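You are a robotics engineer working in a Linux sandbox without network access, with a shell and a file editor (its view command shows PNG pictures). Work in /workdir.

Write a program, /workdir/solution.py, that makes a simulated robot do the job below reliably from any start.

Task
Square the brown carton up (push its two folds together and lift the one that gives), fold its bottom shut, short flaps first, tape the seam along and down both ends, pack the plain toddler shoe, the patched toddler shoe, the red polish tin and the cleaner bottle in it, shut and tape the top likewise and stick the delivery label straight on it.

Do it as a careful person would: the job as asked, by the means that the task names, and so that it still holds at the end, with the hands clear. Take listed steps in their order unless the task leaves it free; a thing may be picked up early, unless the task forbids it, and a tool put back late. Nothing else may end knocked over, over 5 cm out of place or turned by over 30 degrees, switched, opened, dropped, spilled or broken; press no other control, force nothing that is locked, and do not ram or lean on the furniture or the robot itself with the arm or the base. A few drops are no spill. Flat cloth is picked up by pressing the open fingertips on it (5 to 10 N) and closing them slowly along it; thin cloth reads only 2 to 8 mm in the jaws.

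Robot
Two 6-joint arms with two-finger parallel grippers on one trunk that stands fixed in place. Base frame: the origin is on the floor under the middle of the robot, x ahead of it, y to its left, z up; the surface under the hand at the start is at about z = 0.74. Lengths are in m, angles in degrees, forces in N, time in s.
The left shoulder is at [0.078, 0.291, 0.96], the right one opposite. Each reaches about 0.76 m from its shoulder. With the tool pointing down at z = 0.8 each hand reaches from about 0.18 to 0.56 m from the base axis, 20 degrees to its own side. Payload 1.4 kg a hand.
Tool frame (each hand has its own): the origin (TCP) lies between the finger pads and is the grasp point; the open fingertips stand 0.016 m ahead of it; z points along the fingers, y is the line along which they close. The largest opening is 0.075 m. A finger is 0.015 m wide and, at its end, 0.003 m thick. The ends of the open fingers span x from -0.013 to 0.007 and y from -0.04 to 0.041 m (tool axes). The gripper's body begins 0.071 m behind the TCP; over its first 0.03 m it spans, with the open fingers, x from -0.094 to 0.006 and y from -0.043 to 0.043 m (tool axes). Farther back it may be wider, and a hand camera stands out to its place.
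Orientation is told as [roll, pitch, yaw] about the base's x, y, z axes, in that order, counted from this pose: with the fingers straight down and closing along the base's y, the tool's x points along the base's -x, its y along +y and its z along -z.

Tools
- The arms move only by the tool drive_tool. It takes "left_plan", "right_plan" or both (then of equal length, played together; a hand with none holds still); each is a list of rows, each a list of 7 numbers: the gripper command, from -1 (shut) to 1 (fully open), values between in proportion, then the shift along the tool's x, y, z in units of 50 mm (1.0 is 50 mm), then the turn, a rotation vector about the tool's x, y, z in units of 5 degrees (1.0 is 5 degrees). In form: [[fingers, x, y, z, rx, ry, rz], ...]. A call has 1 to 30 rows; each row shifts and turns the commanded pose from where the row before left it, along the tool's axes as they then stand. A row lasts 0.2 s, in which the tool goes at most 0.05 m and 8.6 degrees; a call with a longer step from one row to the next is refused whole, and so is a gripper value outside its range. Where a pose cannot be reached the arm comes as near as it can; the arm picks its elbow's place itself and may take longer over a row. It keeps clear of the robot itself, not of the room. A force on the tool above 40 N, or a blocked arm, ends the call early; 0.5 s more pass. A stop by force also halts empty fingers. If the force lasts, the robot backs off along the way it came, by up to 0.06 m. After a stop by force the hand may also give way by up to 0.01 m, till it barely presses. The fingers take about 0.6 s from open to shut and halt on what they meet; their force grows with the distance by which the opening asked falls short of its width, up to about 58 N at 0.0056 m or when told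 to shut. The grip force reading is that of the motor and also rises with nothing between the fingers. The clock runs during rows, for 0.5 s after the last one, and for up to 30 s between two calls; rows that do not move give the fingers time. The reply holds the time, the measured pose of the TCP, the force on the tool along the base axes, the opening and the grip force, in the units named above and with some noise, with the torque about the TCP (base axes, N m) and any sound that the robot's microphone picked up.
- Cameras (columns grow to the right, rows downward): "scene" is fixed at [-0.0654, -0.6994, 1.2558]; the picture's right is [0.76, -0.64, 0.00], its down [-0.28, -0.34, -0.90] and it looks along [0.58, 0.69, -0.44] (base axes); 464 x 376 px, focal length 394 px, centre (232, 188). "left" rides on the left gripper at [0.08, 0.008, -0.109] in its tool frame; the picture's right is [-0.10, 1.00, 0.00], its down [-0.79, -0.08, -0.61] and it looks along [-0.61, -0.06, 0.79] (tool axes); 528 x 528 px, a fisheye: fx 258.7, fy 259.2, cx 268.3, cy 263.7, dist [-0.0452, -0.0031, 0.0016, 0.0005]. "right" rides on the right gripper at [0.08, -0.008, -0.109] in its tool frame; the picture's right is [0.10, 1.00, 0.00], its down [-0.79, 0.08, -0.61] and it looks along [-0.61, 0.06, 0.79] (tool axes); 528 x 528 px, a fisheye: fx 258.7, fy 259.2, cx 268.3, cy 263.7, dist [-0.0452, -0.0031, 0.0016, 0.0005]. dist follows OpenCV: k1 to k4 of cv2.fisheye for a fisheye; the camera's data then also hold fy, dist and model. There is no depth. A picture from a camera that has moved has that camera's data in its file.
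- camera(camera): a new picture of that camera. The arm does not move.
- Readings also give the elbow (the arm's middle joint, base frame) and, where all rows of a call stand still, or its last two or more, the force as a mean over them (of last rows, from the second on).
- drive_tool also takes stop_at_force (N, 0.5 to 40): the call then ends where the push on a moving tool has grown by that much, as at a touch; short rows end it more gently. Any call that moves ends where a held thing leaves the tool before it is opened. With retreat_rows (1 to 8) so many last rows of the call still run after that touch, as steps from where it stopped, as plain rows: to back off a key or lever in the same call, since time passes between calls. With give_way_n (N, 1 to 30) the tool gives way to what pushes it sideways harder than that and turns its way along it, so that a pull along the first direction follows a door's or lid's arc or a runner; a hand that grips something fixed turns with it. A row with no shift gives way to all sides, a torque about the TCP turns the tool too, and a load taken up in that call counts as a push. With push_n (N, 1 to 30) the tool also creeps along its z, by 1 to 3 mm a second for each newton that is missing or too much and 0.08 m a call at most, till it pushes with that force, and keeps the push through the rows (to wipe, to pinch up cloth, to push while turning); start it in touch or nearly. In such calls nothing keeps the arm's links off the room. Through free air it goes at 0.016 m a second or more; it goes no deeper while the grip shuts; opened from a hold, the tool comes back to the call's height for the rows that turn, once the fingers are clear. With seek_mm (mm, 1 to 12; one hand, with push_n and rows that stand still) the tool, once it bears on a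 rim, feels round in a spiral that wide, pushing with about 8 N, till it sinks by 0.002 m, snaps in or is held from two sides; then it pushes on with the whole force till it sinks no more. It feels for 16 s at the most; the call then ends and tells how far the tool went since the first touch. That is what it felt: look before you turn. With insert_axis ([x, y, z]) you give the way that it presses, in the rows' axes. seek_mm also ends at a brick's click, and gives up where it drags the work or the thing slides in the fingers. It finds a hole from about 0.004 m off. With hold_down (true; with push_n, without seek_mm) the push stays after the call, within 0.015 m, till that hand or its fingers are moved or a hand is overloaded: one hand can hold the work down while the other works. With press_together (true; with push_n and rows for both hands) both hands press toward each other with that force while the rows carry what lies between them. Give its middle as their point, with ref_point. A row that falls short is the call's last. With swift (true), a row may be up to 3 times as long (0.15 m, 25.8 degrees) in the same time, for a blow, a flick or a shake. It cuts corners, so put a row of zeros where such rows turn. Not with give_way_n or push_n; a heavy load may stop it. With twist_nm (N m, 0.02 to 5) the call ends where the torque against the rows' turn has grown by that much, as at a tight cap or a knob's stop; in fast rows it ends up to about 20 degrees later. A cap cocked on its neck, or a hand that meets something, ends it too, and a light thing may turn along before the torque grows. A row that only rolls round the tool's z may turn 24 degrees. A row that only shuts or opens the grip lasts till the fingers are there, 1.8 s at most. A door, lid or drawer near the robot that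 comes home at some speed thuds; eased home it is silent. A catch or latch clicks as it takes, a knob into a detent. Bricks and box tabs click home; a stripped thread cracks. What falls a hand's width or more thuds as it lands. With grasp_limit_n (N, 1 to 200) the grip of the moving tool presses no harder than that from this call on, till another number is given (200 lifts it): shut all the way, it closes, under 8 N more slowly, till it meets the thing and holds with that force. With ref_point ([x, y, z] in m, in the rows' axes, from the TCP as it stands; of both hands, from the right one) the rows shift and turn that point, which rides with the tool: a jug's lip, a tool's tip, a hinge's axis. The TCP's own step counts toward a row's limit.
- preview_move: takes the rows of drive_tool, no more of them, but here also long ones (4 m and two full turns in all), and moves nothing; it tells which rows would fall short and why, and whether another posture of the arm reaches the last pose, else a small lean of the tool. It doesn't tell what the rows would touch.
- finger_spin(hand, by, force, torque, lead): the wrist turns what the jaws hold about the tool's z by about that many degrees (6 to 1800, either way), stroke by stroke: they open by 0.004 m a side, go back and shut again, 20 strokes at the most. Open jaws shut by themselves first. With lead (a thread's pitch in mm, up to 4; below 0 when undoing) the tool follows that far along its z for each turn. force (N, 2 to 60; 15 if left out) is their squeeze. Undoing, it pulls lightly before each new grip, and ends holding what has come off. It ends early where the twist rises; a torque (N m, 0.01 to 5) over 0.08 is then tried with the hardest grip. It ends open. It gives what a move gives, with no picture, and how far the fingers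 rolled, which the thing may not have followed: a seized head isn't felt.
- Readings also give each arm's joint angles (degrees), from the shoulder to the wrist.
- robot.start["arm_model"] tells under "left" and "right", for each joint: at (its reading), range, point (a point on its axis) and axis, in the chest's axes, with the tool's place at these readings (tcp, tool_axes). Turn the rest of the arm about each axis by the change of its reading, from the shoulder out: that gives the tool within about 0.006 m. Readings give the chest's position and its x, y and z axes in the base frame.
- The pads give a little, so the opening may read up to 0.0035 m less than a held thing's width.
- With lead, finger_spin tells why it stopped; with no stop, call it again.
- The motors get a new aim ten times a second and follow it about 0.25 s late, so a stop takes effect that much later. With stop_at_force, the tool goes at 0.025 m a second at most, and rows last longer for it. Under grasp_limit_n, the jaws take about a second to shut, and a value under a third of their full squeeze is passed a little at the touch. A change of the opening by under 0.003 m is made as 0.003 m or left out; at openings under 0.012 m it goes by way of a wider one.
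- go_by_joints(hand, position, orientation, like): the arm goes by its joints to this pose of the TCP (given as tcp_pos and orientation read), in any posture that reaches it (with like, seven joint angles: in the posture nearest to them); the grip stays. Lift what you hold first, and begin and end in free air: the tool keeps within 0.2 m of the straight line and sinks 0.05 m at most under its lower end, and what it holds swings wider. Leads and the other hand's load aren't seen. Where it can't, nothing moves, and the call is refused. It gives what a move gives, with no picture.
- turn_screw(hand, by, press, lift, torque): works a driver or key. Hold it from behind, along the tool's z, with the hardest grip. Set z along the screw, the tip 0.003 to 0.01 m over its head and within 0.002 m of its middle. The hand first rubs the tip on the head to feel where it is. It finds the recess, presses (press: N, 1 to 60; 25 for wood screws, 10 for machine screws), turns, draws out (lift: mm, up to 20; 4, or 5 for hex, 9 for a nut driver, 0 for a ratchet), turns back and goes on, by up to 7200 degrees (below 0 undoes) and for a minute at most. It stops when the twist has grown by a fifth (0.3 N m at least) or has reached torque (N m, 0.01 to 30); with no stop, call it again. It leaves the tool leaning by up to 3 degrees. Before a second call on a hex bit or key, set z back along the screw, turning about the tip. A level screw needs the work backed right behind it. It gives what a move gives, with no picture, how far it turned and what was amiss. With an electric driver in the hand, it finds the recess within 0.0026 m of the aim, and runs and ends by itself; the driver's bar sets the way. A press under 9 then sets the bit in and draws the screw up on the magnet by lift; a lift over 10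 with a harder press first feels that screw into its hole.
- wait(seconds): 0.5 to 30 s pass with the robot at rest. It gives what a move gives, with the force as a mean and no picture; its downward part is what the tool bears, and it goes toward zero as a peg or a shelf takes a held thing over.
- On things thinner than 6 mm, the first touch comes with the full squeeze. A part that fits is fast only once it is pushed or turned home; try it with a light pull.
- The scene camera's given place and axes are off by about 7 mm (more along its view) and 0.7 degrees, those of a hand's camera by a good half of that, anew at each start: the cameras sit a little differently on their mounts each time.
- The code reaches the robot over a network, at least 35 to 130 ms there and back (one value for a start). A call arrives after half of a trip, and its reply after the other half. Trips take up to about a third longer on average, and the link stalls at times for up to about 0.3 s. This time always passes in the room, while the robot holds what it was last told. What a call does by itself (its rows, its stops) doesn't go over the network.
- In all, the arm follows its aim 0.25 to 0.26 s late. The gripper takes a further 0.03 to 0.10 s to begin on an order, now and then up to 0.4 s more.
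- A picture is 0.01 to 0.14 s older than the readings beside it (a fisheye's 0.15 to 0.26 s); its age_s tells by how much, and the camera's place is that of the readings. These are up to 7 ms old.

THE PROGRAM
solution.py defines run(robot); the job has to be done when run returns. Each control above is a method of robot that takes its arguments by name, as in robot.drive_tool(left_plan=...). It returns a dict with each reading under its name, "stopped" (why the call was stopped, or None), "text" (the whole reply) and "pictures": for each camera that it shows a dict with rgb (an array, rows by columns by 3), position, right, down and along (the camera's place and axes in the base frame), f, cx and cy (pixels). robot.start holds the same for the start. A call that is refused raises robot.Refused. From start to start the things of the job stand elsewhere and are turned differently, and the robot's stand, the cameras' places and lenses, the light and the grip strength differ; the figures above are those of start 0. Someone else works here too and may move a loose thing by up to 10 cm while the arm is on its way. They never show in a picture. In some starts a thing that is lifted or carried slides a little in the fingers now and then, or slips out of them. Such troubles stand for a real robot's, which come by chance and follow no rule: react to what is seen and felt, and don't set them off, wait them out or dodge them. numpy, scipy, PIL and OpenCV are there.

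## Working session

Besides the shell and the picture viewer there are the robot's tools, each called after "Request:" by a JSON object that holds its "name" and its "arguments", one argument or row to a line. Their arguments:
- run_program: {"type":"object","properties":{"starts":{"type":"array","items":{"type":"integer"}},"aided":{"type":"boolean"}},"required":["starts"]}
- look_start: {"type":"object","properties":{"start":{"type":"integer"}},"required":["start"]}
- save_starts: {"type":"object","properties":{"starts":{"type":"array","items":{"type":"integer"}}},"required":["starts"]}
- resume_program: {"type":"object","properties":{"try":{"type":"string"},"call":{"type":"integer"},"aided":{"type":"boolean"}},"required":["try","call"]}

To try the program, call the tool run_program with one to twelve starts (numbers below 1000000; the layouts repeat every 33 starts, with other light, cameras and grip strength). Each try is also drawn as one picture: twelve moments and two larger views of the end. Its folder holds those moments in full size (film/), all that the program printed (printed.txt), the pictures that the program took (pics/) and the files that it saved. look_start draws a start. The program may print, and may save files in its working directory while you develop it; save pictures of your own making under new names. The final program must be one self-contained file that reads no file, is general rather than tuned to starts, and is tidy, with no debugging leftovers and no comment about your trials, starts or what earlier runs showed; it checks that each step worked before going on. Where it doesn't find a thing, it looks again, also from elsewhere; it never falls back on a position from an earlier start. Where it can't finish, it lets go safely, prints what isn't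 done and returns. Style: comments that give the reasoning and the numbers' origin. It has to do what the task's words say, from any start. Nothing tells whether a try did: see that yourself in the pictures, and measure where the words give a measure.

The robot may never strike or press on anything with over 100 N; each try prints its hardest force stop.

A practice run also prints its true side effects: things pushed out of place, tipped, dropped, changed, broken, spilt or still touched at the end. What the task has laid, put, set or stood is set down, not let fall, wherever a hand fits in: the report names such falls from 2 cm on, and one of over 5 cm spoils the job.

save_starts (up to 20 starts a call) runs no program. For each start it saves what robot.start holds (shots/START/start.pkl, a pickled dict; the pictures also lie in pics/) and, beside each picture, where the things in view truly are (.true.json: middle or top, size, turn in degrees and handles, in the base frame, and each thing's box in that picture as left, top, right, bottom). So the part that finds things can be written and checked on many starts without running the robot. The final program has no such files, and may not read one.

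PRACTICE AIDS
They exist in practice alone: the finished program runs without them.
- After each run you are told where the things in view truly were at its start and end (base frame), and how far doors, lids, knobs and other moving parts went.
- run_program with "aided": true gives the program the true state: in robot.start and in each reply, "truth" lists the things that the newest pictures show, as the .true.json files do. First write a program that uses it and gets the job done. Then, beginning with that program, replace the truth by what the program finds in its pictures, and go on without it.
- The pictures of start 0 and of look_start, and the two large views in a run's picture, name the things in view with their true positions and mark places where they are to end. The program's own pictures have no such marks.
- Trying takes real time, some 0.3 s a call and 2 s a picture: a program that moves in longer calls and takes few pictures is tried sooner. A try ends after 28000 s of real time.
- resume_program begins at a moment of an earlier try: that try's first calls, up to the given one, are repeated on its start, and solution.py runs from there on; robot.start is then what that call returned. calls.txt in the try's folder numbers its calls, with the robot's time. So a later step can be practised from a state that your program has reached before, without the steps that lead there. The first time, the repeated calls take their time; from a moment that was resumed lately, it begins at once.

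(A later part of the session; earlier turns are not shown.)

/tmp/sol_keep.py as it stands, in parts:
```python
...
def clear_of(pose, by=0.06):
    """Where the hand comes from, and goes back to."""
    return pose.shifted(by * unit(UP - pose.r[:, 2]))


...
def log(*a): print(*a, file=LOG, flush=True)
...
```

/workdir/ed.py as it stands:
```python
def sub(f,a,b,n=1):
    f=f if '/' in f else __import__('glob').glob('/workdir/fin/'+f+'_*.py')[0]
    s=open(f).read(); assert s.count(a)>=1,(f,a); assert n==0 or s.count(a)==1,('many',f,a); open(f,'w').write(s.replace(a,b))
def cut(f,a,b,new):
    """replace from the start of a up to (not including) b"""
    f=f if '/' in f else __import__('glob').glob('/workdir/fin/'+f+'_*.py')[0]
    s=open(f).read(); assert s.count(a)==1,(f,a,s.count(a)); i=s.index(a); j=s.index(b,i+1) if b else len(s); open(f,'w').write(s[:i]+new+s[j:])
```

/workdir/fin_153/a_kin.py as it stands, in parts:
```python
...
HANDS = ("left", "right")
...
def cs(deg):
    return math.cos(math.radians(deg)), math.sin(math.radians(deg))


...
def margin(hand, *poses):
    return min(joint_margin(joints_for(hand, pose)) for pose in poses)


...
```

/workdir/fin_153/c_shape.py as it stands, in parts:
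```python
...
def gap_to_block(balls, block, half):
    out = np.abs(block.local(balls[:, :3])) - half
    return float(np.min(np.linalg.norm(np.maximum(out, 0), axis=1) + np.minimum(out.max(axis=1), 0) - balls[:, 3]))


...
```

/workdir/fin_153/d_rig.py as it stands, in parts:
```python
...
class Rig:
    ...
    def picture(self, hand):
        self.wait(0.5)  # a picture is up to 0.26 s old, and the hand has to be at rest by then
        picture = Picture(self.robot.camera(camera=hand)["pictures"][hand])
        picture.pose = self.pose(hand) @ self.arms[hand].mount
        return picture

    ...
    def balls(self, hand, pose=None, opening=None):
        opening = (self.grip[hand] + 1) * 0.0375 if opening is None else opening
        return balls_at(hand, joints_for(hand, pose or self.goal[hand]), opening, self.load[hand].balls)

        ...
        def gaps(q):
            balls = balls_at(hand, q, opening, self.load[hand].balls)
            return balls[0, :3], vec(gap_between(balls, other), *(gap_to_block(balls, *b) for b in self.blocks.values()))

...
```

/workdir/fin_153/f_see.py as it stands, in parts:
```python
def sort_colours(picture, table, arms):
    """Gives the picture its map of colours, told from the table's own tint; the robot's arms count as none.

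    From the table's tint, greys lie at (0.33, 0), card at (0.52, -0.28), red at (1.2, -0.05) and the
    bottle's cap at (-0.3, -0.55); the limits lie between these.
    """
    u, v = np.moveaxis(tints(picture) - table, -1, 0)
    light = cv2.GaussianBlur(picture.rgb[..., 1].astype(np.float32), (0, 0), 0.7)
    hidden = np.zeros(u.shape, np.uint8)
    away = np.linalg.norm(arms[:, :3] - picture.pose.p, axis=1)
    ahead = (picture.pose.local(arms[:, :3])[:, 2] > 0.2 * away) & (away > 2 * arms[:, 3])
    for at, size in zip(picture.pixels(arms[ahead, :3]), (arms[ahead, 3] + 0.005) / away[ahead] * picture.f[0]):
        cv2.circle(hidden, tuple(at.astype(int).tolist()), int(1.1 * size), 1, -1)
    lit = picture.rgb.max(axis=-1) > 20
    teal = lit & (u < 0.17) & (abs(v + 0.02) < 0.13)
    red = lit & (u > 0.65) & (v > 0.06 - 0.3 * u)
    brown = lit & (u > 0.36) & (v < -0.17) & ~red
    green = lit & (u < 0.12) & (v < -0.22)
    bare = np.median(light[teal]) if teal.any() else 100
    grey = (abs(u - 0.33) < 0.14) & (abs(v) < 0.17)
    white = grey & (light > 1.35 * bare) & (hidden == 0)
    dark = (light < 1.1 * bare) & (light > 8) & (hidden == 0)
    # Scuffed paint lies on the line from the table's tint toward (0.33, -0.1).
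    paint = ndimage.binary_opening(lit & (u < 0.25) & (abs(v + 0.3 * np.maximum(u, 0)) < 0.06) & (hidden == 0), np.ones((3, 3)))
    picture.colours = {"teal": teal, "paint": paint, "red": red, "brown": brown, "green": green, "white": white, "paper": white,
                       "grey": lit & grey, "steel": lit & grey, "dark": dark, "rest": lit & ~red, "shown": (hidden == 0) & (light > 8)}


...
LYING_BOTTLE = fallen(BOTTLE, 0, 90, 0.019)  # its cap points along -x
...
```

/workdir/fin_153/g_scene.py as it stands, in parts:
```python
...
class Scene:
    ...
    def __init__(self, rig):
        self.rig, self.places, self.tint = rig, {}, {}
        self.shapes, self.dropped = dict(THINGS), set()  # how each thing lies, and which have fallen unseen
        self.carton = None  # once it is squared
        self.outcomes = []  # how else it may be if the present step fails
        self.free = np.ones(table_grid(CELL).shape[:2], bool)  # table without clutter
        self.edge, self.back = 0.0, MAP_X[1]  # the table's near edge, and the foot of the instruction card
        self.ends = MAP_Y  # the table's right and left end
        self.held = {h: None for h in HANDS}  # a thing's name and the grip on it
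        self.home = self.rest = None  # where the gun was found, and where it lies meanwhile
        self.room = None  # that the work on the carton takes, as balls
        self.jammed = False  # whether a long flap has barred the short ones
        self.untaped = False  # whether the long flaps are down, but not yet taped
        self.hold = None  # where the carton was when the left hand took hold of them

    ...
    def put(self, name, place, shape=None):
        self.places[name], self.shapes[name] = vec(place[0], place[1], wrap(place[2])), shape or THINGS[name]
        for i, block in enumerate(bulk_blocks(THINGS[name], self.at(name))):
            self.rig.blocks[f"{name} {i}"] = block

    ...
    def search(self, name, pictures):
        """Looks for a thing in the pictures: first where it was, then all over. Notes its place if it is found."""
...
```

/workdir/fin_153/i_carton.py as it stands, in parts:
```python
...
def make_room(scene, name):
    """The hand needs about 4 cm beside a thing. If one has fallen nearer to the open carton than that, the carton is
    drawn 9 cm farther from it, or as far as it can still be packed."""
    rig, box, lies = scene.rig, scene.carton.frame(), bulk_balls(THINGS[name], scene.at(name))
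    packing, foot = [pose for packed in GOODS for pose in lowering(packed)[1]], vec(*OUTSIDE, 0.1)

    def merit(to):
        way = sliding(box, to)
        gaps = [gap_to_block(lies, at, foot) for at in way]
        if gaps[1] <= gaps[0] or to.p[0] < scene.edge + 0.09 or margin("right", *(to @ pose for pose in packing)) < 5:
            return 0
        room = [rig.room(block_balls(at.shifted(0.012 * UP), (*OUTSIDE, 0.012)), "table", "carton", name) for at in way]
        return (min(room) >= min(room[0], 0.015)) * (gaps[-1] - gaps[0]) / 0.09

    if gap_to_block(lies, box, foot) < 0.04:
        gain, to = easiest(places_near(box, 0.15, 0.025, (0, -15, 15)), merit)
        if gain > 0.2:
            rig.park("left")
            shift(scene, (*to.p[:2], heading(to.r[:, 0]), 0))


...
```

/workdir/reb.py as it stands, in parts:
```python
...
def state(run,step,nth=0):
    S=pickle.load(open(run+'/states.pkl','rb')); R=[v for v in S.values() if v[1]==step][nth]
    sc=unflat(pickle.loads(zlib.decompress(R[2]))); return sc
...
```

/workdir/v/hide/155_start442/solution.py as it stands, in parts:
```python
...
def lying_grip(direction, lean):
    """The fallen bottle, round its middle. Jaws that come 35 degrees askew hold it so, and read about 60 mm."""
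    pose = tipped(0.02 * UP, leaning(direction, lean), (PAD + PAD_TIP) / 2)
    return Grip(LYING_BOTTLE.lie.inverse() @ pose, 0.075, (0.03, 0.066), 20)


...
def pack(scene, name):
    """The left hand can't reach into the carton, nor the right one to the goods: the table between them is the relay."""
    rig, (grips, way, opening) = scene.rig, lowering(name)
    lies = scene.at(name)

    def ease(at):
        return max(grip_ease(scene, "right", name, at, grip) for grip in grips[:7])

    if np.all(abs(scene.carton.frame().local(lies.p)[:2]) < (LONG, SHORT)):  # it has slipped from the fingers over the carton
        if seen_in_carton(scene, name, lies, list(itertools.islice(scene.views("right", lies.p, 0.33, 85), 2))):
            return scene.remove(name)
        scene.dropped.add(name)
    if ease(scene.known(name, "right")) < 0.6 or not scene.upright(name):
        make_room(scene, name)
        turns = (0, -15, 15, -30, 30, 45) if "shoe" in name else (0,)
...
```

```bash
cd /workdir && grep -n "def tints" -B2 -A22 fin/e_calib.py; cat t_survey.py; cat t_tint.py | head -30; python3 - <<'E'
import cv2,numpy as np,glob
im=cv2.imread('/workdir/runs/154_start429/pics/004_right.png')
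for r in ['155_start450']:
    for f,pts in (('062_right',[(150,200),(370,180),(260,180),(290,250),(100,200),(450,260),(420,120)]),('075_right',[(430,150),(480,200),(60,120),(250,100)]),('044_right',[(250,190),(330,100),(120,150),(470,100),(220,60)]),('002_left',[(130,250),(330,200)])):
        im=cv2.blur(cv2.imread(f'/workdir/runs/{r}/pics/{f}.png'),(3,3))[...,::-1]
        print(f,[tuple(int(v) for v in im[y,x]) for x,y in pts])
E
```

```text
10-
11-
12:def tints(picture):
13-    """log(red / green) and log(blue / green) of each pixel: they hardly change with light and shade."""
14-    rgb = np.log(cv2.GaussianBlur(picture.rgb.astype(np.float32), (0, 0), 0.7) + 2)
15-    return rgb[..., 0::2] - rgb[..., 1:2]
16-
17-
18-def is_teal(off):
19-    """Whether a tint, told from the table's own, is loosely that of its paint."""
20-    return (off[..., 0] < 0.13) & (off[..., 1] > -0.19)
21-
22-
23-def table_tint(pictures):
24-    """The paint's tint under one camera's colour cast. It fills a fifth of the pictures, and nothing as large has less red."""
25-    tint = np.vstack([tints(picture)[picture.rgb[..., 1] > 25] for picture in pictures])
26-    paint = np.median(tint[tint[:, 0] < np.percentile(tint[:, 0], 15)], axis=0)
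27-    for _ in range(2):
28-        paint = np.median(tint[is_teal(tint - paint)], axis=0)
29-    return paint
30-
31-
32-def table_marks(picture, table):
33-    """The scuffs in the table's paint, seen as from straight above: their places and SIFT descriptors."""
34-    grid, off = table_grid(0.001), tints(picture) - table
# t_survey.py k m runs...: the survey's map_table on rebuilt pictures, against what the run found
from reb import *
import time
k,m=int(sys.argv[1]),int(sys.argv[2]); runs=sorted(r for p in sys.argv[3:] for r in glob.glob('runs/'+p+'*') if os.path.exists(r+'/states.pkl'))[k::m]
for run in runs:
    L=[]; import reb; reb.log=lambda *a: L.append(' '.join(map(str,a)))
    try: old=state(run,1); sc=state(run,1)
    except IndexError: continue
    n=sorted(v[0] for v in pickle.load(open(run+'/states.pkl','rb')).values() if v[1]==1)[0]
    count=sum('camera' in l for l in open(run+'/calls.txt').read().split('\n')[:n])
    fs=[f for f in sorted(glob.glob(run+'/pics/*.png')) if not os.path.basename(f).startswith('000') and 'scene' not in f][:count]
    P=[rebuilt(sc,run,f) for f in fs]
    sc.untaped=False; sc.places={}; sc.shapes=dict(THINGS); sc.back=MAP_X[1]; sc.rig.blocks={k:b for k,b in sc.rig.blocks.items() if k in('table','stand','trunk','left shoulder','right shoulder')}
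    Scene.views=lambda *a: iter(()); Rig.park=lambda *a: None; t=time.process_time()
    try: sc.map_table(P)
    except Trouble as e: print(run,e); continue
    q={l.split(' q')[0].split('search ')[1].rsplit(' ',3)[0]:l.split(' q')[1].strip() for l in L if 'search' in l}
    out=[]
    for name,p in old.places.items():
        d=sc.places[name]-p; d[2]=0 if name in('tin','bottle') else wrap(d[2]); out.append('%s %s%s'%(name[:3],q[name],' DIFF %s'%np.round(d*(1000,1000,1)) if np.linalg.norm(d[:2])>0.005 or abs(d[2])>4 else ''))
    print(run[5:],'%.0fs'%(time.process_time()-t),*out,'clutter',sum('clutter' in b for b in sc.rig.blocks)-sum('clutter' in b for b in old.rig.blocks),flush=True)
exec(open('off.py').read())
import json,os
from PIL import Image
def load(path):
    d=json.load(open(path[:-4]+'.json')); d['rgb']=np.array(Image.open(path).convert('RGB')); return d
def first_survey(run):
    fs=sorted(f for f in glob.glob(f'runs/{run}/pics/*.png') if 'scene' not in f and not os.path.basename(f).startswith('000'))
    return [(f.split('_')[-1][:-4],Picture(load(f))) for f in fs[:19]]
if __name__=='__main__':
  for run in sorted(glob.glob('runs/11[479]_start*')):
    run=run[5:]
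    S=first_survey(run); line=run
    for h in HANDS:
        P=[p for hh,p in S if hh==h]
        # table tint by geometry: the mode of tints over the table's plane
        g=table_grid(0.01); g=g[(g[:,0,0]>0.25)&(g[:,0,0]<0.65)][:,(g[0,:,1]>-0.6)&(g[0,:,1]<0.3)]
        T=[]
        for p in P:
            at=p.pixels(g); ok=(np.linalg.norm(at-p.c,axis=-1)<240)&(np.linalg.norm(g-p.pose.p,axis=-1)<0.55)
            T.append(p.sample(tints(p),g)[ok])
        T=np.vstack(T); H,e1,e2=np.histogram2d(T[:,0],T[:,1],bins=100,range=[[-1,1],[-1,1]]); H=ndimage.gaussian_filter(H,1.5)
        i,j=np.unravel_index(H.argmax(),H.shape)
        line+=f'  {h} mode {e1[i]+.01:.2f} {e2[j]+.01:.2f} old {table_tint(P)} share {np.mean([is_teal(p).mean() for p in P]):.2f} n {np.mean([len((table_marks(p) or [[]])[0]) for p in P]):.0f}'
    print(line,flush=True)
062_right [(254, 254, 185), (255, 254, 178), (225, 180, 125), (235, 189, 132), (254, 254, 181), (121, 178, 162), (140, 192, 172)]
075_right [(255, 255, 180), (252, 243, 169), (159, 210, 191), (144, 185, 168)]
044_right [(255, 255, 229), (254, 203, 142), (210, 253, 250), (165, 222, 202), (255, 255, 185)]
002_left [(181, 147, 103), (91, 120, 110)]
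```

```bash
cd /workdir && ls shots | wc -l && ls shots/1000 shots/1000/pics && cat > t_expo.py <<'E'
import cv2,numpy as np,glob,os,re,sys
R={}
for f in glob.glob('shots/*/pics/000_[lr]*.png')+glob.glob('runs/*/pics/000_[lr]*.png'):
    s=int(re.search(r'(?:shots/|start)(\d+)/',f).group(1)); h='left' if 'left' in f else 'right'
    if (s,h) in R: continue
    im=cv2.GaussianBlur(cv2.imread(f)[...,::-1].astype(np.float32),(0,0),0.7)
    t=np.log(im[...,0::2]+2)-np.log(im[...,1:2]+2); ok=im[...,1]>25
    p=np.median(t[ok][t[ok][:,0]<np.percentile(t[ok][:,0],10)],axis=0); teal=ok&(t[...,0]<p[0]+0.13)&(t[...,1]>p[1]-0.19)
    cl=(im[...,0]>248)&(im[...,2]<0.8*im[...,1])
    R[s,h]=(np.median(im[teal][:,1]),cl.sum(),p.round(2),len(glob.glob('runs/*start%d'%s)))
L=sorted(R.items(),key=lambda kv:-kv[1][0]); print(len(L),np.percentile([v[0] for k,v in L],(0,1,5,25,50,75,95,99,100)).round())
for k,v in L[:14]+L[-8:]: print(k,round(float(v[0])),*v[1:])
print('most clipped',[(k,int(v[1]),v[3]) for k,v in sorted(R.items(),key=lambda kv:-kv[1][1])[:14]])
E
python3 t_expo.py
```

```text
136
shots/1000:
pics
start.pkl

shots/1000/pics:
000_left.json
000_left.png
000_left.true.json
000_right.json
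000_right.png
000_right.true.json
000_scene.json
000_scene.png
000_scene.true.json
522 [ 65.  84.  93. 102. 110. 119. 139. 152. 216.]
(450, 'right') 216 18167 [-0.3  -0.09] 1
(75, 'left') 168 5539 [-0.31 -0.03] 1
(83, 'left') 166 272 [-0.33 -0.01] 1
(446, 'right') 162 18202 [-0.34 -0.07] 1
(360, 'left') 153 3266 [-0.27 -0.04] 1
(1007, 'left') 152 2 [-0.36 -0.05] 0
(333, 'right') 152 8685 [-0.34 -0.08] 1
(357, 'right') 152 14372 [-0.31 -0.08] 1
(1040, 'left') 151 998 [-0.32 -0.07] 0
(63, 'left') 150 153 [-0.3  -0.07] 1
(1071, 'left') 145 11 [-0.3  -0.05] 0
(83, 'right') 144 588 [-0.34 -0.03] 1
(80, 'left') 144 572 [-0.34 -0.05] 1
(75, 'right') 143 20 [-0.35 -0.03] 1
(1, 'left') 85 0 [-0.39 -0.04] 4
(35, 'left') 84 0 [-0.36 -0.08] 1
(444, 'right') 84 0 [-0.36 -0.02] 1
(1030, 'left') 83 0 [-0.38 -0.05] 1
(23, 'left') 81 0 [-0.37 -0.09] 1
(1047, 'left') 67 0 [-0.39 -0.07] 1
(430, 'left') 66 0 [-0.33 -0.06] 1
(40, 'left') 65 0 [-0.43 -0.02] 1
most clipped [((446, 'right'), 18202, 1), ((450, 'right'), 18167, 1), ((357, 'right'), 14372, 1), ((333, 'right'), 8685, 1), ((75, 'left'), 5539, 1), ((1042, 'right'), 3626, 0), ((360, 'left'), 3266, 1), ((1078, 'left'), 1559, 0), ((1004, 'left'), 1220, 0), ((1040, 'left'), 998, 0), ((1065, 'left'), 798, 1), ((83, 'right'), 588, 1), ((80, 'left'), 572, 1), ((366, 'left'), 522, 1)]
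```

```bash
cd /workdir && grep -n "def see_label" -B1 -A22 fin/j_seal.py; grep -n "def tape(" -B1 -A75 fin/j_seal.py | cut -c1-190; python3 show.py 155_start442 4 0.7 "-4:"
```

```text
274-
275:def see_label(scene, frame):
276-    """How the label lies in the plane of a frame, as seen by the right camera; None where it isn't there."""
277-    def model(x):
278-        return placed_looks(LABEL.looks, frame @ Pose((x[0], x[1], -FEEDER_TOP), rot_z(x[2])))
279-
280-    pictures = []
281-    for picture in itertools.islice(scene.views("right", frame.p, 0.24, 72), 3):
282-        pictures.append(picture)
283-        x, agrees = fit(pictures, model, (0, 0, 0), (0.012, 0.012, 8), scene.on_table)
284-        keep("held label", pictures, frame, x)  # dev
285-        log("   see label", x.round(3), "q%.2f" % agrees)
286-        if agrees > LABEL.sure:
287-            return Pose((x[0], x[1], 0), rot_z(x[2]))
288-    return None
289-
290-
291-def label_place(scene):
292-    """Amid the near top flap, as the instruction card shows it."""
293-    return scene.carton.frame() @ Pose((0, 0.043, scene.carton.height()), rot_z(180))
294-
295-
296-def stick_label(scene):
297-    """The left hand draws the label by its free end and lays it on the near flap; the right one presses it on."""
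183-
184:def tape(scene):
185-    """One stroke of the gun: up the right end, along the seam, down the left end, and a tilt that cuts the tape.
186-
187-    The tape sticks under 4 N or more, with a rip for each 2 cm; the carton slides at a third of what holds it down.
188-    The corners are felt for: there the soft wrist lets the roller swing round the edge.
189-    """
190-    rig, box, top = scene.rig, scene.carton.frame(), scene.carton.height() - 0.0005
191-    grip = take(scene, "right", "gun", lambda at: best([GUN_WORK], lambda g: grip_ease(scene, "right", "gun", at, g), "grip the gun"))
192-    if not holds_flaps(scene):
193-        raise Trouble("the left hand has had to let the flaps go")
194-    s, end, lead = box.r[:, 0], OUTSIDE[0] + ROLLER_RADIUS, 0.0
195-
196-    def gun(along, up, slope, ahead=0.0, down=0.0):
197-        """The roller's place from the top's middle, the handle's slope over the way ahead, and the push."""
198-        nose, back = -(s * cs(slope)[0] + UP * cs(slope)[1]), UP * cs(slope)[0] - s * cs(slope)[1]
199-        frame = tipped(box.at((along, lead, top + up)), np.column_stack([nose, back, cross(nose, back)]), ROLLER)
200-        return (frame @ grip.pose).pressing(ahead * s - down * UP)
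201-
202-    def roll(*steps):
203-        nonlocal lead
204-        rig.move(speed=0.025, spin=15, rest=1, right=[gun(*step) for step in steps])
205-        at = box.local((rig.pose("right") @ grip.pose.inverse()).at(ROLLER)) - top * UP
206-        log("   R", np.round(np.multiply(steps[-1][:2], 1000)).astype(int).tolist(), steps[-1][2:], "->", np.round(1000 * at).astype(int).tolist(), dict(collections.Counter(rig.heard)), 
207-        lead = np.clip(lead - 0.4 * np.clip(at[1], -0.004, 0.004), -0.008, 0.008)  # gently back on to the seam
208-        return at[0], at[2]
209-
210-    def rips():
211-        """The strip's length so far, in rips; a snap ends it."""
212-        return list(itertools.takewhile(lambda sound: sound != "snap", rig.heard)).count("rip")
213-
214-    def aside(up, push=0.0):
215-        """The shut left fingers on the far flap, beside the gun's track: they keep the carton from sliding."""
216-        return (box @ tipped(vec(0.06, -0.06, top + up), leaning(135, 64) @ rot_z(-30), EDGE_END)).pressing(-push * UP)
217-
218-    rig.travel("right", gun(-end - 0.035, -0.05, 102), speed=0.15)
219-    rig.settle("right")
220-    grip = check_gun(scene)
221-    rig.move(left=holding(scene.hold, top, 0, 25))
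222-    rig.heard.clear()
223-    near, up = roll((-end, -0.05, 102), (-end, -0.05, 102, 2.5))
224-    if max(abs(near + end), abs(roll((near, -0.05, 102, 7))[0] + end)) > 0.016:
225-        raise Trouble("the carton does not stand firm against the roller")
226-    roll((near, -0.024, 102, 7, -1))
227-    if not rips():
228-        roll((near - 0.03, -0.024, 102))
229-        raise Trouble("the tape does not stick")
230-    for rise in np.arange(-0.018, 0.03, 0.005):
231-        along, lid = roll((near, rise, 102, 5.5, -1))
232-        if along > near + 0.018:
233-            break
234-    near_leg = rips()
235-    along, lid = roll((near + 0.02, lid, 100, 0.5, 8), (near + 0.03, lid, 97, 1, 9), (near + 0.045, lid, 92, 1, 9))
236-    log(true_box(box))
237-    # The roller keeps the flaps shut now, and the left hand gets out of its way.
238-    rig.move(speed=0.06, left=[holding(scene.hold, top, 0, 6), holding(scene.hold, top, 0.025)])
239-    scene.hold = None
240-    rig.fingers(left=0)
241-    rig.move(speed=0.06, left=[aside(0.025), aside(0), aside(0, 24)])
242-    far = near + 2 * end
243-    along, lid = roll((-0.05, lid, 78, 1, 9), (0.03, lid, 62, 1, 9), (far - 0.045, lid, 48, 1, 8))
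244-    for beyond in np.arange(-0.035, 0.04, 0.005):
245-        along, up = roll((far + beyond, lid, 45, 1, 7))
246-        if up < lid - 0.006:
247-            break
248-    seam, high = rips() - near_leg, lid - 0.02
249-    # The flaps end 5 mm short of the wall. A push into that notch would make the roller climb back.
250-    for _ in range(3):
251-        high -= 0.006
252-        if roll((along, high, 37))[1] < lid - 0.02:
253-            break
254-    far, up = roll((along, high, 36, -2.5))
255-    far, up = roll((far, high, 35, -3))
256-    # This leg is to be 5 cm long, like the first; the roller lags as much at its end as at its start.
257-    low = lid - 0.059 - (roll((far, high, 35, -7))[1] - high)
258-    roll((far, low, 35, -7, 1))
259-    whole = min(near_leg, rips() - near_leg - seam) >= 2 and seam >= 10
runs/155_start442 4
```

View /workdir/v/m1.png

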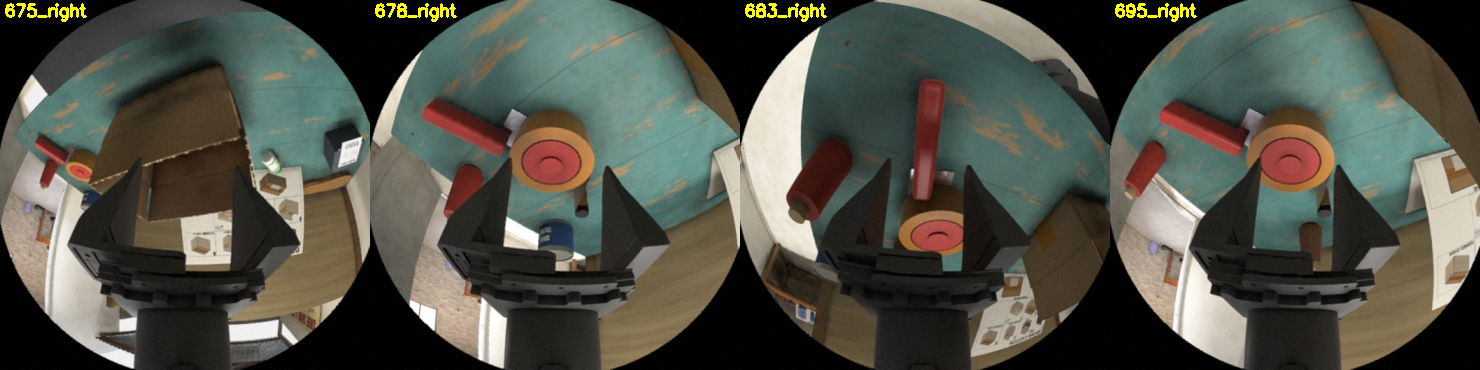

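```bash
cd /workdir && ls runs/155_start442/pics/*.png | tail -22 | xargs -n1 basename | tr '\n' ' '; python3 show.py 155_start442 4 0.7 "-22:-14"; cat reb.py; sed -n 1,140p fin/d_rig.py | grep -n "def ease" -A22; grep -n "def room" -A8 fin/d_rig.py; grep -n "RIGHTING\|RELAY =" fin/*.py | head
```

```text
576_left.png 590_right.png 593_right.png 596_right.png 601_right.png 614_right.png 617_right.png 620_right.png 624_right.png 631_right.png 634_right.png 641_right.png 644_right.png 651_right.png 654_right.png 661_right.png 664_right.png 672_right.png 675_right.png 678_right.png 683_right.png 695_right.png runs/155_start442 8
# offline: a run's scene and pictures rebuilt with the code in fin/
import glob,json,os,sys,pickle,zlib,re
src=''.join(open(f).read() for f in sorted(glob.glob('/workdir/'+os.environ.get('FIN','fin')+'/[a-z]_*.py')))+open('/workdir/dev/spy.py').read().replace('open("log.txt", "w")','__import__("sys").stdout')
exec(compile(src,'fin','exec')); KEEP=False
class _S: now={}; truth={}
SPY=_S()
def state(run,step,nth=0):
    S=pickle.load(open(run+'/states.pkl','rb')); R=[v for v in S.values() if v[1]==step][nth]
    sc=unflat(pickle.loads(zlib.decompress(R[2]))); return sc
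def raw(f):
    d=json.load(open(f[:-4]+'.json')); d['rgb']=cv2.imread(f)[:,:,::-1].copy(); return Picture(d)
def rebuilt(sc,run,f,other=None):
    h='left' if 'left' in os.path.basename(f) else 'right'; P=raw(f)
    st=pickle.load(open('/workdir/shots/0/start.pkl','rb'))
    mount0=Pose(st[h+'_tcp_pos'],from_rpy(st[h+'_orientation'])).inverse()@Picture(st['pictures'][h]).pose
    q=joints_for(h,P.pose@mount0.inverse()); A=sc.rig.arms[h]; pose=A.pose(q); P.pose=pose@A.mount
    o=OTHER[h]; balls=np.vstack([sc.rig.balls(h,pose,0.075),sc.rig.balls(o,other or PARKED[o],0.075)])
    sort_colours(P,sc.tint[h],balls); return P
166:    def room(self, balls, *but):
167-        """The least gap between the balls and the known things, but for those whose names begin so."""
168-        return min(gap_to_block(balls, *block) for name, block in self.blocks.items() if not name.startswith(but))
169-
170-    def ease(self, hand, poses, opening, *but):
171-        """1 where the empty hand has 12 degrees to its joint stops and 15 mm of room in all these poses; 0 for none."""
172-        ease = min(1, margin(hand, *poses) / 12)
173-        for pose in poses:
174-            if ease > 0:  # the arm's own errors may take up that margin; 4 degrees beyond a stop are borne
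fin/h_goods.py:209:        near = (level(*at.p[:2], heading(at.p - arm_base(hand)) + turn) @ LYING_BOTTLE.lie for at in places_near(scene.spot(*RIGHTING), 0.21, 0.03, (0,)))
fin/h_goods.py:230:    near = (at for at in places_near(scene.spot(*RIGHTING), 0.2, 0.05, range(-150, 181, 30)) if fits(scene, name, at, 0.045))
fin/i_carton.py:10:RELAY = (0.42, -0.06, 45, 0.13)  # well inside the edge, for a bottle that slips there rolls
fin/i_carton.py:11:RIGHTING = (0.4, 0.08, 0, 0.08)  # of goods that have fallen over
```

View /workdir/v/m1.png

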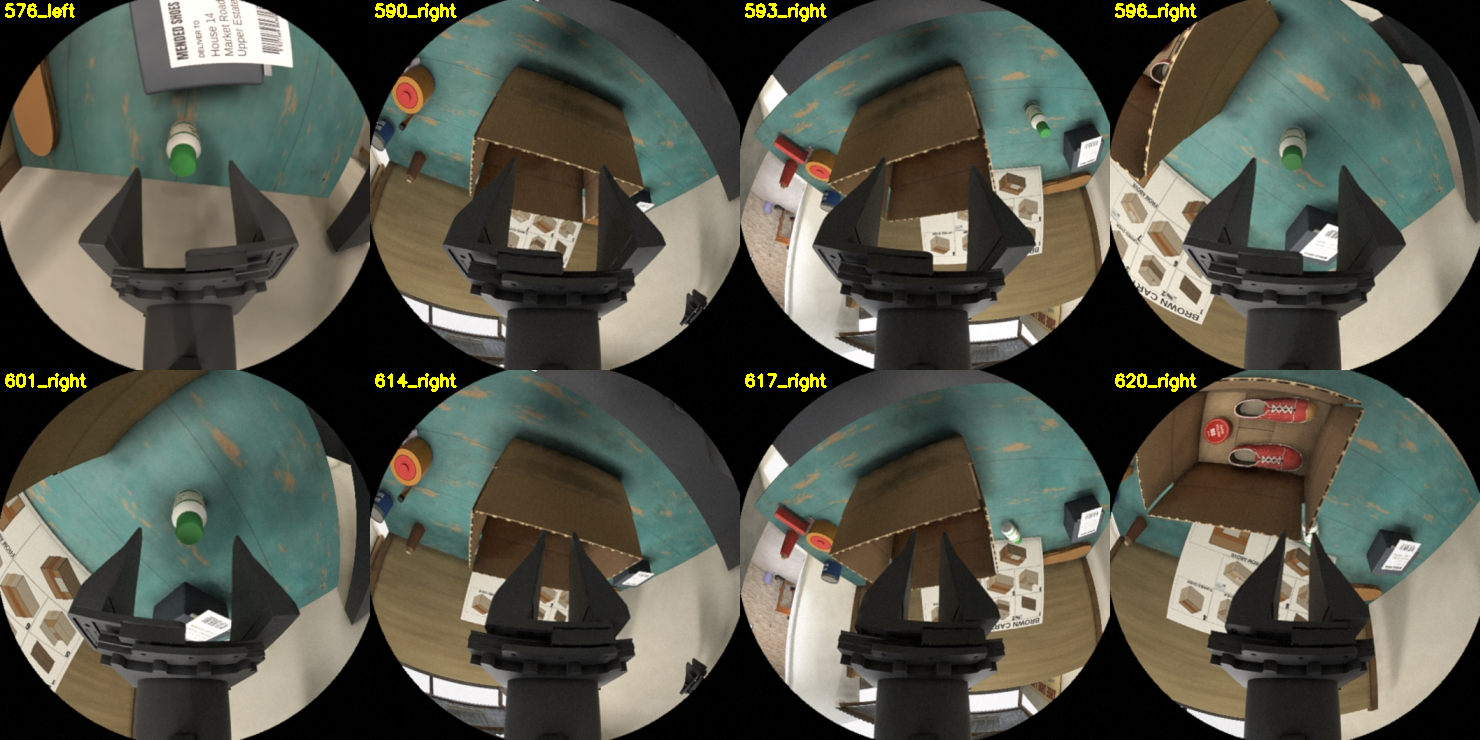

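```bash
cd /workdir && sed -n 140,185p fin/d_rig.py && cat > t_442.py <<'E'
from reb import *
sc=state('runs/152_start409',17); rig=sc.rig
print('back',sc.back,'edge',sc.edge,{k:(b[0].p.round(3),b[1].round(3)) for k,b in rig.blocks.items() if k.startswith(('instr','label','carton'))})
for turn in (210,200,220):
  sc.put('bottle',(0.586-0.0445*cs(turn)[0]*-1*1,-0.083+0.0445*cs(turn)[1],turn),LYING_BOTTLE)
  at=sc.at('bottle'); print(turn,'middle',at.at((0,0,0.0445)).round(3),'cap',at.at((0,0,0.089)).round(3))
  for h in HANDS:
    R=[]
    for askew in (0,20,-20,35,-35):
      for lean in (0,20,35,48,58,-20,-35,-50):
        for end in (0,180):
          g=lying_grip(end+askew,lean); pose=at@g.pose; m=margin(h,pose,clear_of(pose))
          if m>0:
            b=rig.balls(h,pose,g.opening); gaps=sorted((round(1000*gap_to_block(b,*bl)),k) for k,bl in rig.blocks.items() if not k.startswith(('bottle','table')))[:2]
            R.append((gaps[0][0],askew,lean,end,round(m),gaps))
    print(h,*sorted(R)[::-1][:5],sep='\n   ')
E
python3 t_442.py
```

```text
                rows[h] += [a.toward(b, (k + 1) / parts) for k in range(parts)]
        for first in range(0, len(next(iter(rows.values()))), 30):
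            plans = {}
            for h, steps in rows.items():
                plans[h + "_plan"] = []
                for step in steps[first:first + 30]:
                    was = self.aim[h]
                    plans[h + "_plan"].append([self.grip[h], *(was.local(step.p) / 0.05).tolist(),
                                               *(turn_between(was.r, step.r) / 5).tolist()])
                    self.aim[h] = step
            self.reply = self.robot.drive_tool(**plans, **options)
            self.heard += re.findall(r"\b(rip|snap)\b", self.reply["text"])
            why = self.reply["stopped"] or ("a row fell short" if "short" in self.reply["text"] else None)
            if why:
                # The controller has taken about the places that both hands got to as their new aims.
                self.aim = {h: self.read_pose(h) for h in HANDS}
                self.goal = {h: self.pose(h) for h in HANDS}
                self.adrift = {h: True for h in HANDS}
                if "robot's body" in self.reply["text"]:
                    self.blocks["stand"][1][:] += 0.01
                raise Trouble(f"a move was stopped: {why}")

    def balls(self, hand, pose=None, opening=None):
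        opening = (self.grip[hand] + 1) * 0.0375 if opening is None else opening
        return balls_at(hand, joints_for(hand, pose or self.goal[hand]), opening, self.load[hand].balls)

    def room(self, balls, *but):
        """The least gap between the balls and the known things, but for those whose names begin so."""
        return min(gap_to_block(balls, *block) for name, block in self.blocks.items() if not name.startswith(but))

    def ease(self, hand, poses, opening, *but):
        """1 where the empty hand has 12 degrees to its joint stops and 15 mm of room in all these poses; 0 for none."""
        ease = min(1, margin(hand, *poses) / 12)
        for pose in poses:
            if ease > 0:  # the arm's own errors may take up that margin; 4 degrees beyond a stop are borne
                ease = min(ease, (joint_margin(self.arms[hand].readings(pose)) + 4) / 12)
            if ease > 0:
                balls = hand_balls(hand, pose, opening)
                ease = min(ease, self.room(balls, "table", *but) / 0.015, gap_to_block(balls, *self.blocks["table"]) / 0.002)
        return ease

    def travel(self, hand, goal, speed=0.21):
        """Free travel by the joints, round the known things and the other arm."""
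        self.anchor(hand)
        other, opening = self.balls(OTHER[hand]), (self.grip[hand] + 1) * 0.0375

back 0.6300000000000004 edge 0.1650000000000001 {'instructions': (array([ 0.766, -0.187,  0.779]), array([0.1  , 0.208, 0.23 ])), 'label 0': (array([0.527, 0.153, 0.777]), array([0.06 , 0.06 , 0.037])), 'carton': (array([ 0.412, -0.289,  0.84 ]), array([0.127, 0.089, 0.1  ]))}
210 middle [ 0.561 -0.098  0.759] cap [ 0.599 -0.075  0.759]
left
   (-2, -35, 58, 180, 24, [(-2, 'carton'), (68, 'instructions')])
   (-13, -35, 48, 180, 17, [(-13, 'carton'), (69, 'instructions')])
   (-32, -20, 48, 180, 0, [(-32, 'carton'), (66, 'instructions')])
   (-42, -20, 58, 180, 13, [(-42, 'carton'), (66, 'instructions')])
right
   (22, -35, 20, 180, 23, [(22, 'carton'), (63, 'instructions')])
   (11, -20, 20, 180, 24, [(11, 'carton'), (59, 'instructions')])
   (8, -35, 35, 180, 35, [(8, 'carton'), (70, 'instructions')])
   (3, -35, 48, 180, 42, [(3, 'carton'), (69, 'instructions')])
   (0, -20, 35, 180, 36, [(0, 'carton'), (67, 'instructions')])
200 middle [ 0.559 -0.093  0.759] cap [ 0.601 -0.078  0.759]
left
   (8, -35, 35, 180, 7, [(8, 'carton'), (67, 'instructions')])
   (3, -35, 58, 180, 29, [(3, 'carton'), (66, 'instructions')])
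   (3, -35, 48, 180, 23, [(3, 'carton'), (66, 'instructions')])
   (-7, -20, 58, 180, 23, [(-7, 'carton'), (74, 'instructions')])
   (-16, -20, 48, 180, 16, [(-16, 'carton'), (75, 'instructions')])
right
   (24, -20, 20, 180, 23, [(24, 'carton'), (69, 'instructions')])
   (18, -35, 20, 180, 21, [(18, 'carton'), (59, 'instructions')])
   (9, -20, 35, 180, 35, [(9, 'carton'), (75, 'instructions')])
   (8, -35, 35, 180, 32, [(8, 'carton'), (67, 'instructions')])
   (3, -20, 48, 180, 43, [(3, 'carton'), (75, 'instructions')])
220 middle [ 0.564 -0.102  0.759] cap [ 0.598 -0.073  0.759]
left
   (-29, -35, 48, 180, 4, [(-29, 'carton'), (65, 'instructions')])
   (-35, -35, 58, 180, 15, [(-35, 'carton'), (65, 'instructions')])
right
   (15, -35, 20, 180, 23, [(15, 'carton'), (59, 'instructions')])
   (7, 35, 20, 180, 17, [(7, 'carton'), (39, 'instructions')])
   (0, 35, 35, 180, 27, [(0, 'carton'), (38, 'instructions')])
   (0, -35, 35, 180, 36, [(0, 'carton'), (66, 'instructions')])
   (-9, 35, 48, 180, 32, [(-9, 'carton'), (38, 'instructions')])
```

```bash
cd /workdir && sed -n 259,273p fin/j_seal.py | cut -c1-170; sed -n 296,367p fin/j_seal.py | cut -c1-170; mkdir -p v/hide && mv runs/155_start442 runs/155_start450 v/hide/ && python3 audit.py 155; mv v/hide/* runs/
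```

```text
    whole = min(near_leg, rips() - near_leg - seam) >= 2 and seam >= 10
    roll((far, low, 42, -5), (far, low, 54, -5))  # the blade meets the tape at 50 degrees
    roll((far, low, 50), (far + 0.037, low + 0.005, 50))
    log("   tape", near_leg, seam, dict(collections.Counter(rig.heard)), whole, true_box(box))
    rig.move(speed=0.06, left=[aside(0), aside(0.03)])
    rig.park("left")
    if not whole:
        raise Trouble("the strip of tape is not whole")
    scene.untaped = False


def label_axes(pitch, skew, side):
    """In the label's frame: jaws above and below it, pointing along it and down by `pitch`, the camera to one side."""
    return rot(vec(0, 1, 0), pitch) @ rot_z(skew) @ tool_axes(vec(1, 0, 0), vec(0, side, 0))

def stick_label(scene):
    """The left hand draws the label by its free end and lays it on the near flap; the right one presses it on."""
    rig = scene.rig
    end = vec(-0.039, 0, 0)  # the fingertips' place on the label, 18 mm in from its end
    laying = ((-0.036, 0.1, 15), (-0.032, 0.06, 14), (-0.034, 0.04, 14), (-0.038, 0.025, 16), (-0.039, 0.015, 22))

    def drawing(pitch, skew, side, short=0.0):
        short += abs(skew) / 10000  # askew, a corner of the fingers is foremost, by 1 mm for each 10 degrees
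        pinch = tipped(end + vec(-short, 0, FEEDER_TOP), label_axes(pitch, skew, side))
        return [feeder @ pinch.shifted(vec(x, 0, z)) for x, z in ((-0.033, 0.06), (-0.033, 0), (0, 0), (-0.015, 0.005), (-0.03, 0.03), (-0.04, 0.08))]

    def laid(at, option, steps=laying):
        return [at @ tipped(vec(x, 0, up), label_axes(pitch, *option[1:])) for x, up, pitch in steps]

    def presser(x, y, up=0.0, push=0.0):
        return (goal @ tipped(vec(x, y, up), leaning(132, 36), EDGE_END)).pressing(-push * UP)

    rig.park("left")
    scene.locate_carton("right")
    rig.park("right")
    feeder = scene.locate("label", "left")
    rig.fingers(left=0.024, right=0)
    for _ in range(4):
        # The label is stiff: jaws that slope by over 30 degrees would lever it against the feeder.
        how = best(itertools.product((22, 30), (0, -10, 10, -20, 20, -30, 30, 45, -45), (1, -1)),
                   lambda k: min(rig.ease("left", drawing(*k), 0.024, "label"), margin("left", *laid(label_place(scene), k)) / 8), "reach the label")
        way = drawing(*how)
        rig.travel("left", way[0])  # from lower down the label is seen too much edge on
        if np.linalg.norm(scene.locate("label", "left", [scene.look("left")]).p - feeder.p) < 0.015:
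            break
        feeder = scene.locate("label", "left")
    else:
        raise Trouble("the label's feeder does not stay in one place")
    rig.move(speed=0.06, left=way[1])
    rig.settle("left")
    for short in (0, 0.004, 0.008):
        way = drawing(*how, short)
        rig.move(speed=0.04, left=way[2])
        rig.settle("left")
        rig.fingers(rows=6, left=0)
        if rig.opening("left") < 0.0025:  # with the feeder's lip in them, the jaws read 5 mm
            break
        rig.fingers(left=0.024)
    else:
        raise Trouble("the jaws do not shut on the label alone")
    rig.move(speed=0.04, left=way[3:])
    in_hand = tipped(end, label_axes(-13, *how[1:])).inverse()  # it droops
    rig.load["left"] = Load(placed(in_hand, block_balls(Pose((0, 0, 0)), (0.057, 0.038, 0.015))))
    rig.travel("left", laid(label_place(scene), how)[0], speed=0.15)
    rig.move(speed=0.05, left=laid(label_place(scene), how)[1])
    rig.settle("left")
    rig.load["left"] = NO_LOAD
    slipped = see_label(scene, rig.pose("left") @ in_hand)
    if slipped is None:
        raise Trouble("the label is not in the fingers")
    goal = label_place(scene)
    rig.move(speed=0.03, rest=2, left=laid(goal @ slipped.inverse(), how)[1:])
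    rig.travel("right", presser(0.045, 0, 0.03))
    rig.move(speed=0.04, right=[presser(0.045, 0), presser(0.045, 0, 0, 6), presser(0.02, 0, 0, 6)])
    rig.fingers(left=0.016)
    rig.move(speed=0.04, left=laid(goal @ slipped.inverse(), how, ((-0.07, 0.015, 22), (-0.12, 0.04, 22))))
    rig.move(speed=0.05, right=[presser(0.02, 0), presser(0.02, 0, 0.02)])
    rig.park("left")
    for x, y in itertools.product((0.045, 0.0, -0.025, -0.047), (0, 0.027, -0.027)):  # dabs: a stroke would drag the carton along
        rig.move(speed=0.06, right=[presser(x, y, 0.02), presser(x, y), presser(x, y, 0, 6), presser(x, y), presser(x, y, 0.02)])


def check_label(scene):
    lies = see_label(scene, label_place(scene))
    log("   label", peek("label", label_place(scene)))
    if lies is None or abs(heading(lies.r[:, 0])) > 8:
        raise Trouble("the label does not lie straight on the carton")
```

View /workdir/v/au_c.png

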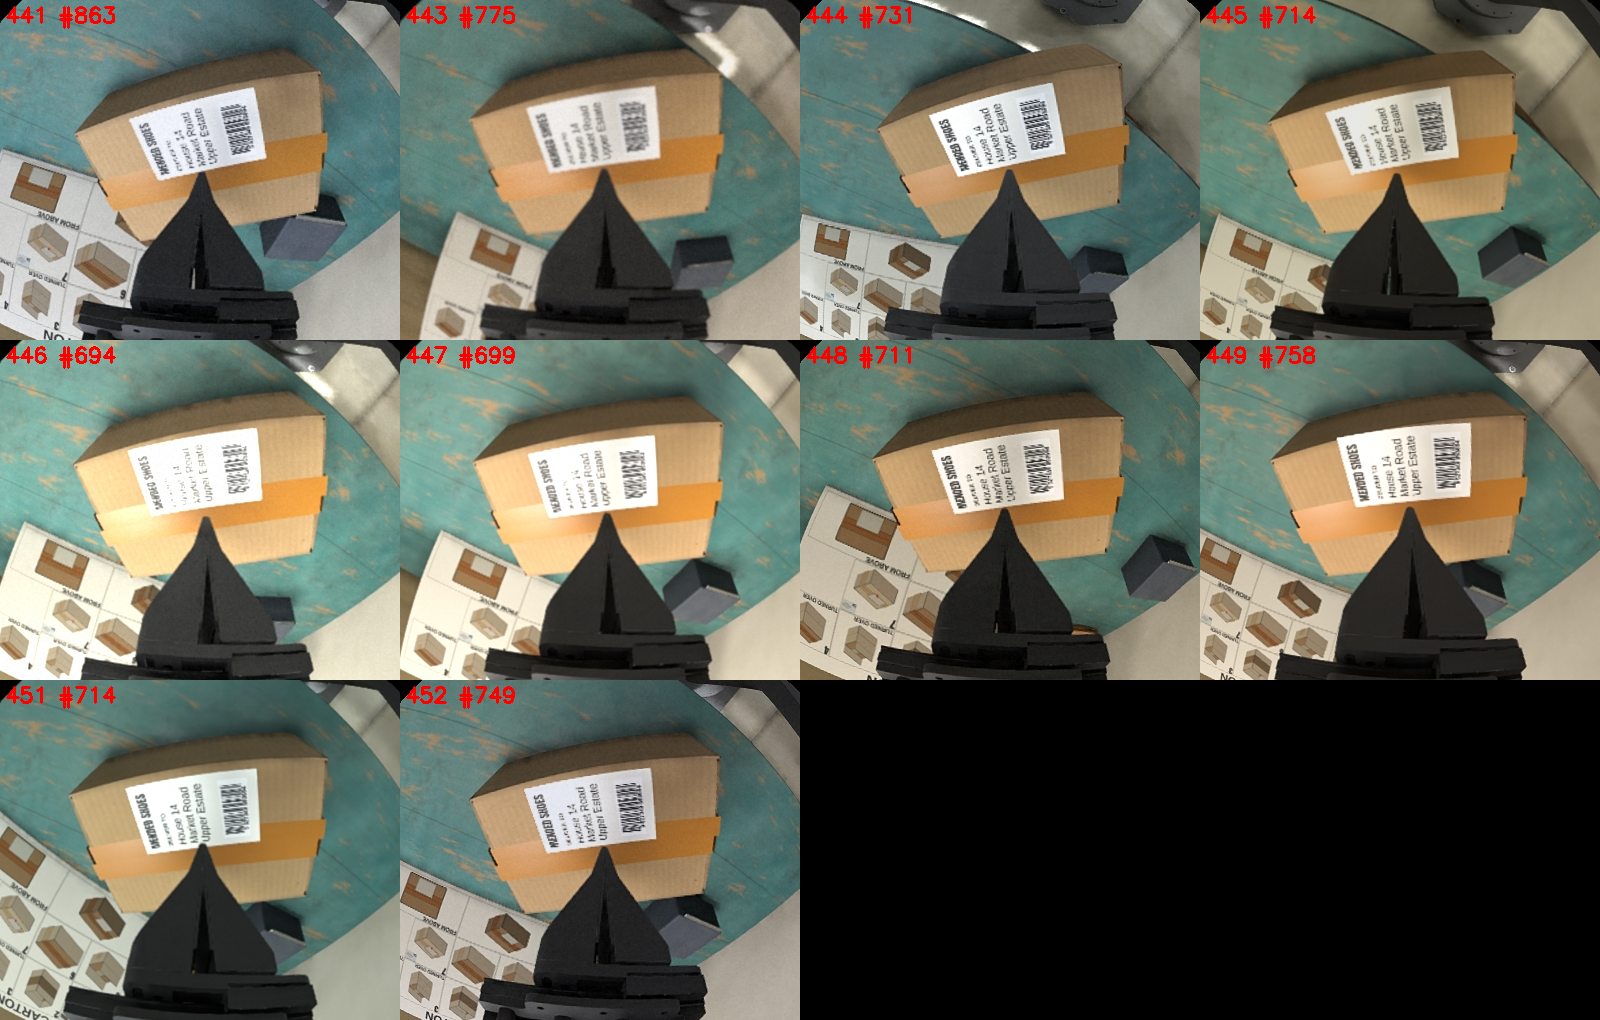

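```bash
cd /workdir && python3 - <<'E'
from ed import *
sub('f','''    light = cv2.GaussianBlur(picture.rgb[..., 1].astype(np.float32), (0, 0), 0.7)
''','''    rgb = cv2.GaussianBlur(picture.rgb.astype(np.float32), (0, 0), 0.7)
    light, burnt = rgb[..., 1], rgb > 248
''')
sub('f','''    teal = lit & (u < 0.17) & (abs(v + 0.02) < 0.13)
''','''    teal = lit & (u < 0.17) & (abs(v + 0.02) < 0.13) & ~burnt[..., 0]
''')
sub('f','''    brown = lit & (u > 0.36) & (v < -0.17) & ~red
''','''    # Overexposed, card has its red cut off, and then its green; it still shows less blue than paper does.
    brown = lit & ((u > 0.36) | burnt[..., 0]) & (v < np.where(burnt[..., 1], -0.07, -0.17)) & ~red
''')
sub('f','''    grey = (abs(u - 0.33) < 0.14) & (abs(v) < 0.17)
    white = grey & (light > 1.35 * bare) & (hidden == 0)
''','''    grey = (abs(u - 0.33) < 0.14) & (abs(v) < 0.17) & ~brown
    white = grey & (light > min(1.35 * bare, 240)) & (hidden == 0)
''')
sub('g','''        self.carton = None  # once it is squared
''','''        self.attempts = collections.Counter()  # at packing each thing
        self.carton = None  # once it is squared
''')
sub('h','''    lies = scene.at(name)

    def ease(at):''','''    lies = scene.at(name)
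    scene.attempts[name] += 1

    def ease(at):''')
sub('i','''    """The hand needs about 4 cm beside a thing. If one has fallen nearer to the open carton than that, the carton is
    drawn 9 cm farther from it, or as far as it can still be packed."""''','''    """The hand needs 4 cm beside a thing, and that much more is allowed for each attempt that has failed. If it has
    fallen nearer to the open carton, the carton is drawn 9 cm farther from it, or as far as it can still be packed."""''')
sub('i','''    if gap_to_block(lies, box, foot) < 0.04:''','''    if gap_to_block(lies, box, foot) < 0.04 * scene.attempts[name]:''')
E
grep -n "def unflat" -B12 -A16 dev/spy.py | head -70; grep -n "def resumed" -A22 dev/spy.py
```

```text
3-# ---- development only ----
4-import pickle, zlib, time, traceback
5-np.set_printoptions(precision=4, suppress=True, linewidth=200)
6-LOG = open("log.txt", "w"); STATES = {}; SPY = None
7-def log(*a): print(*a, file=LOG, flush=True)
8-def flat(x):
9-    n = type(x).__name__
10-    if n in ("Load", "Grip", "Thing"): return {"__nt": n, "v": [flat(v) for v in x]}
11-    if n in ("Pose", "Arm", "Carton", "Rig", "Scene"): return {"__cls": n, "v": {k: flat(v) for k, v in x.__dict__.items() if k not in ("robot", "reply", "heard")}}
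12-    if isinstance(x, dict): return {k: flat(v) for k, v in x.items()}
13-    if isinstance(x, (list, tuple)): return type(x)(flat(v) for v in x)
14-    return x
15:def unflat(x):
16-    if isinstance(x, dict) and "__nt" in x: return globals()[x["__nt"]](*[unflat(v) for v in x["v"]])
17-    if isinstance(x, dict) and "__cls" in x:
18-        o = object.__new__(globals()[x["__cls"]]); o.__dict__.update(unflat(x["v"])); return o
19-    if isinstance(x, dict): return {k: unflat(v) for k, v in x.items()}
20-    if isinstance(x, (list, tuple)): return type(x)(unflat(v) for v in x)
21-    return x
22-TAKEN = {"label"}
23-class Spy:
24-    def __init__(s, robot):
25-        s.robot, s.start, s.Refused, s.n, s.truth, s.now, s.rig, s.said = robot, robot.start, robot.Refused, 0, {}, {}, None, ""
26-        s.note(robot.start)
27-    def note(s, r):
28-        if r.get("truth"):
29-            s.now = {t["name"].replace("brown carton ", ""): t for t in r["truth"]}
30-            for n, t in s.now.items():
31-                if n in s.truth and "flap" not in n and "wall" not in n and "inside" not in n and "cone" not in n and "centre" in t and n != "brown carton":
60:def resumed(scene):
61-    rig = scene.rig; done = 0
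62-    if RESUME:
63-        SPY.n, done, blob = RESUME; old = unflat(pickle.loads(zlib.decompress(blob)))
64-        fresh = dict(rig.blocks); rig.__dict__.update(old.__dict__.pop("rig").__dict__); scene.__dict__.update(old.__dict__); rig.blocks.update(fresh)
65-        if "shapes" not in old.__dict__:
66-            done = done + (done > 7) + (done > 9) + (done > 18) + (done > 20)
67-            if scene.home is not None:
68-                keep_ = dict(rig.blocks); scene.remove("carton"); scene.room = work_room(scene); rig.blocks = keep_
69-        if "untaped" not in old.__dict__: scene.untaped = scene.hold is not None
70-        if "ends" not in old.__dict__: y = table_grid(CELL)[scene.free][:, 1]; scene.ends = (y.min(), y.max())
71-        if "wall" not in rig.blocks: rig.blocks["wall"] = wall_at(table_grid(CELL)[scene.free][:, 1].max() + 0.045)
72-    SPY.rig = rig; SPY.scene = scene; SPY.first = done
73-    if "dev_start" in globals(): done = dev_start(scene)
74-    return done
75-def checkpoint(scene, done):
76-    log("== %d %s  call %d t%.0f cpu%.0f" % (done, STEPS[done][0], SPY.n, scene.rig.reply["clock"], time.process_time()))
77-    STATES[SPY.n] = (SPY.n, done, zlib.compress(pickle.dumps(flat(scene)))); pickle.dump(STATES, open("states.pkl", "wb"))
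78-    if done == UNTIL and "dev_end" in globals(): dev_end(scene)
79-    return done == UNTIL
80-def halted(scene, trouble):
81-    log("TROUBLE", "" if isinstance(trouble, Trouble) else "BUG " + repr(trouble), trouble, "|", " < ".join(f.name for f in traceback.extract_tb(trouble.__traceback__)[:0:-1] if f.name[0] != "<"))
82-    if not DRY:
```

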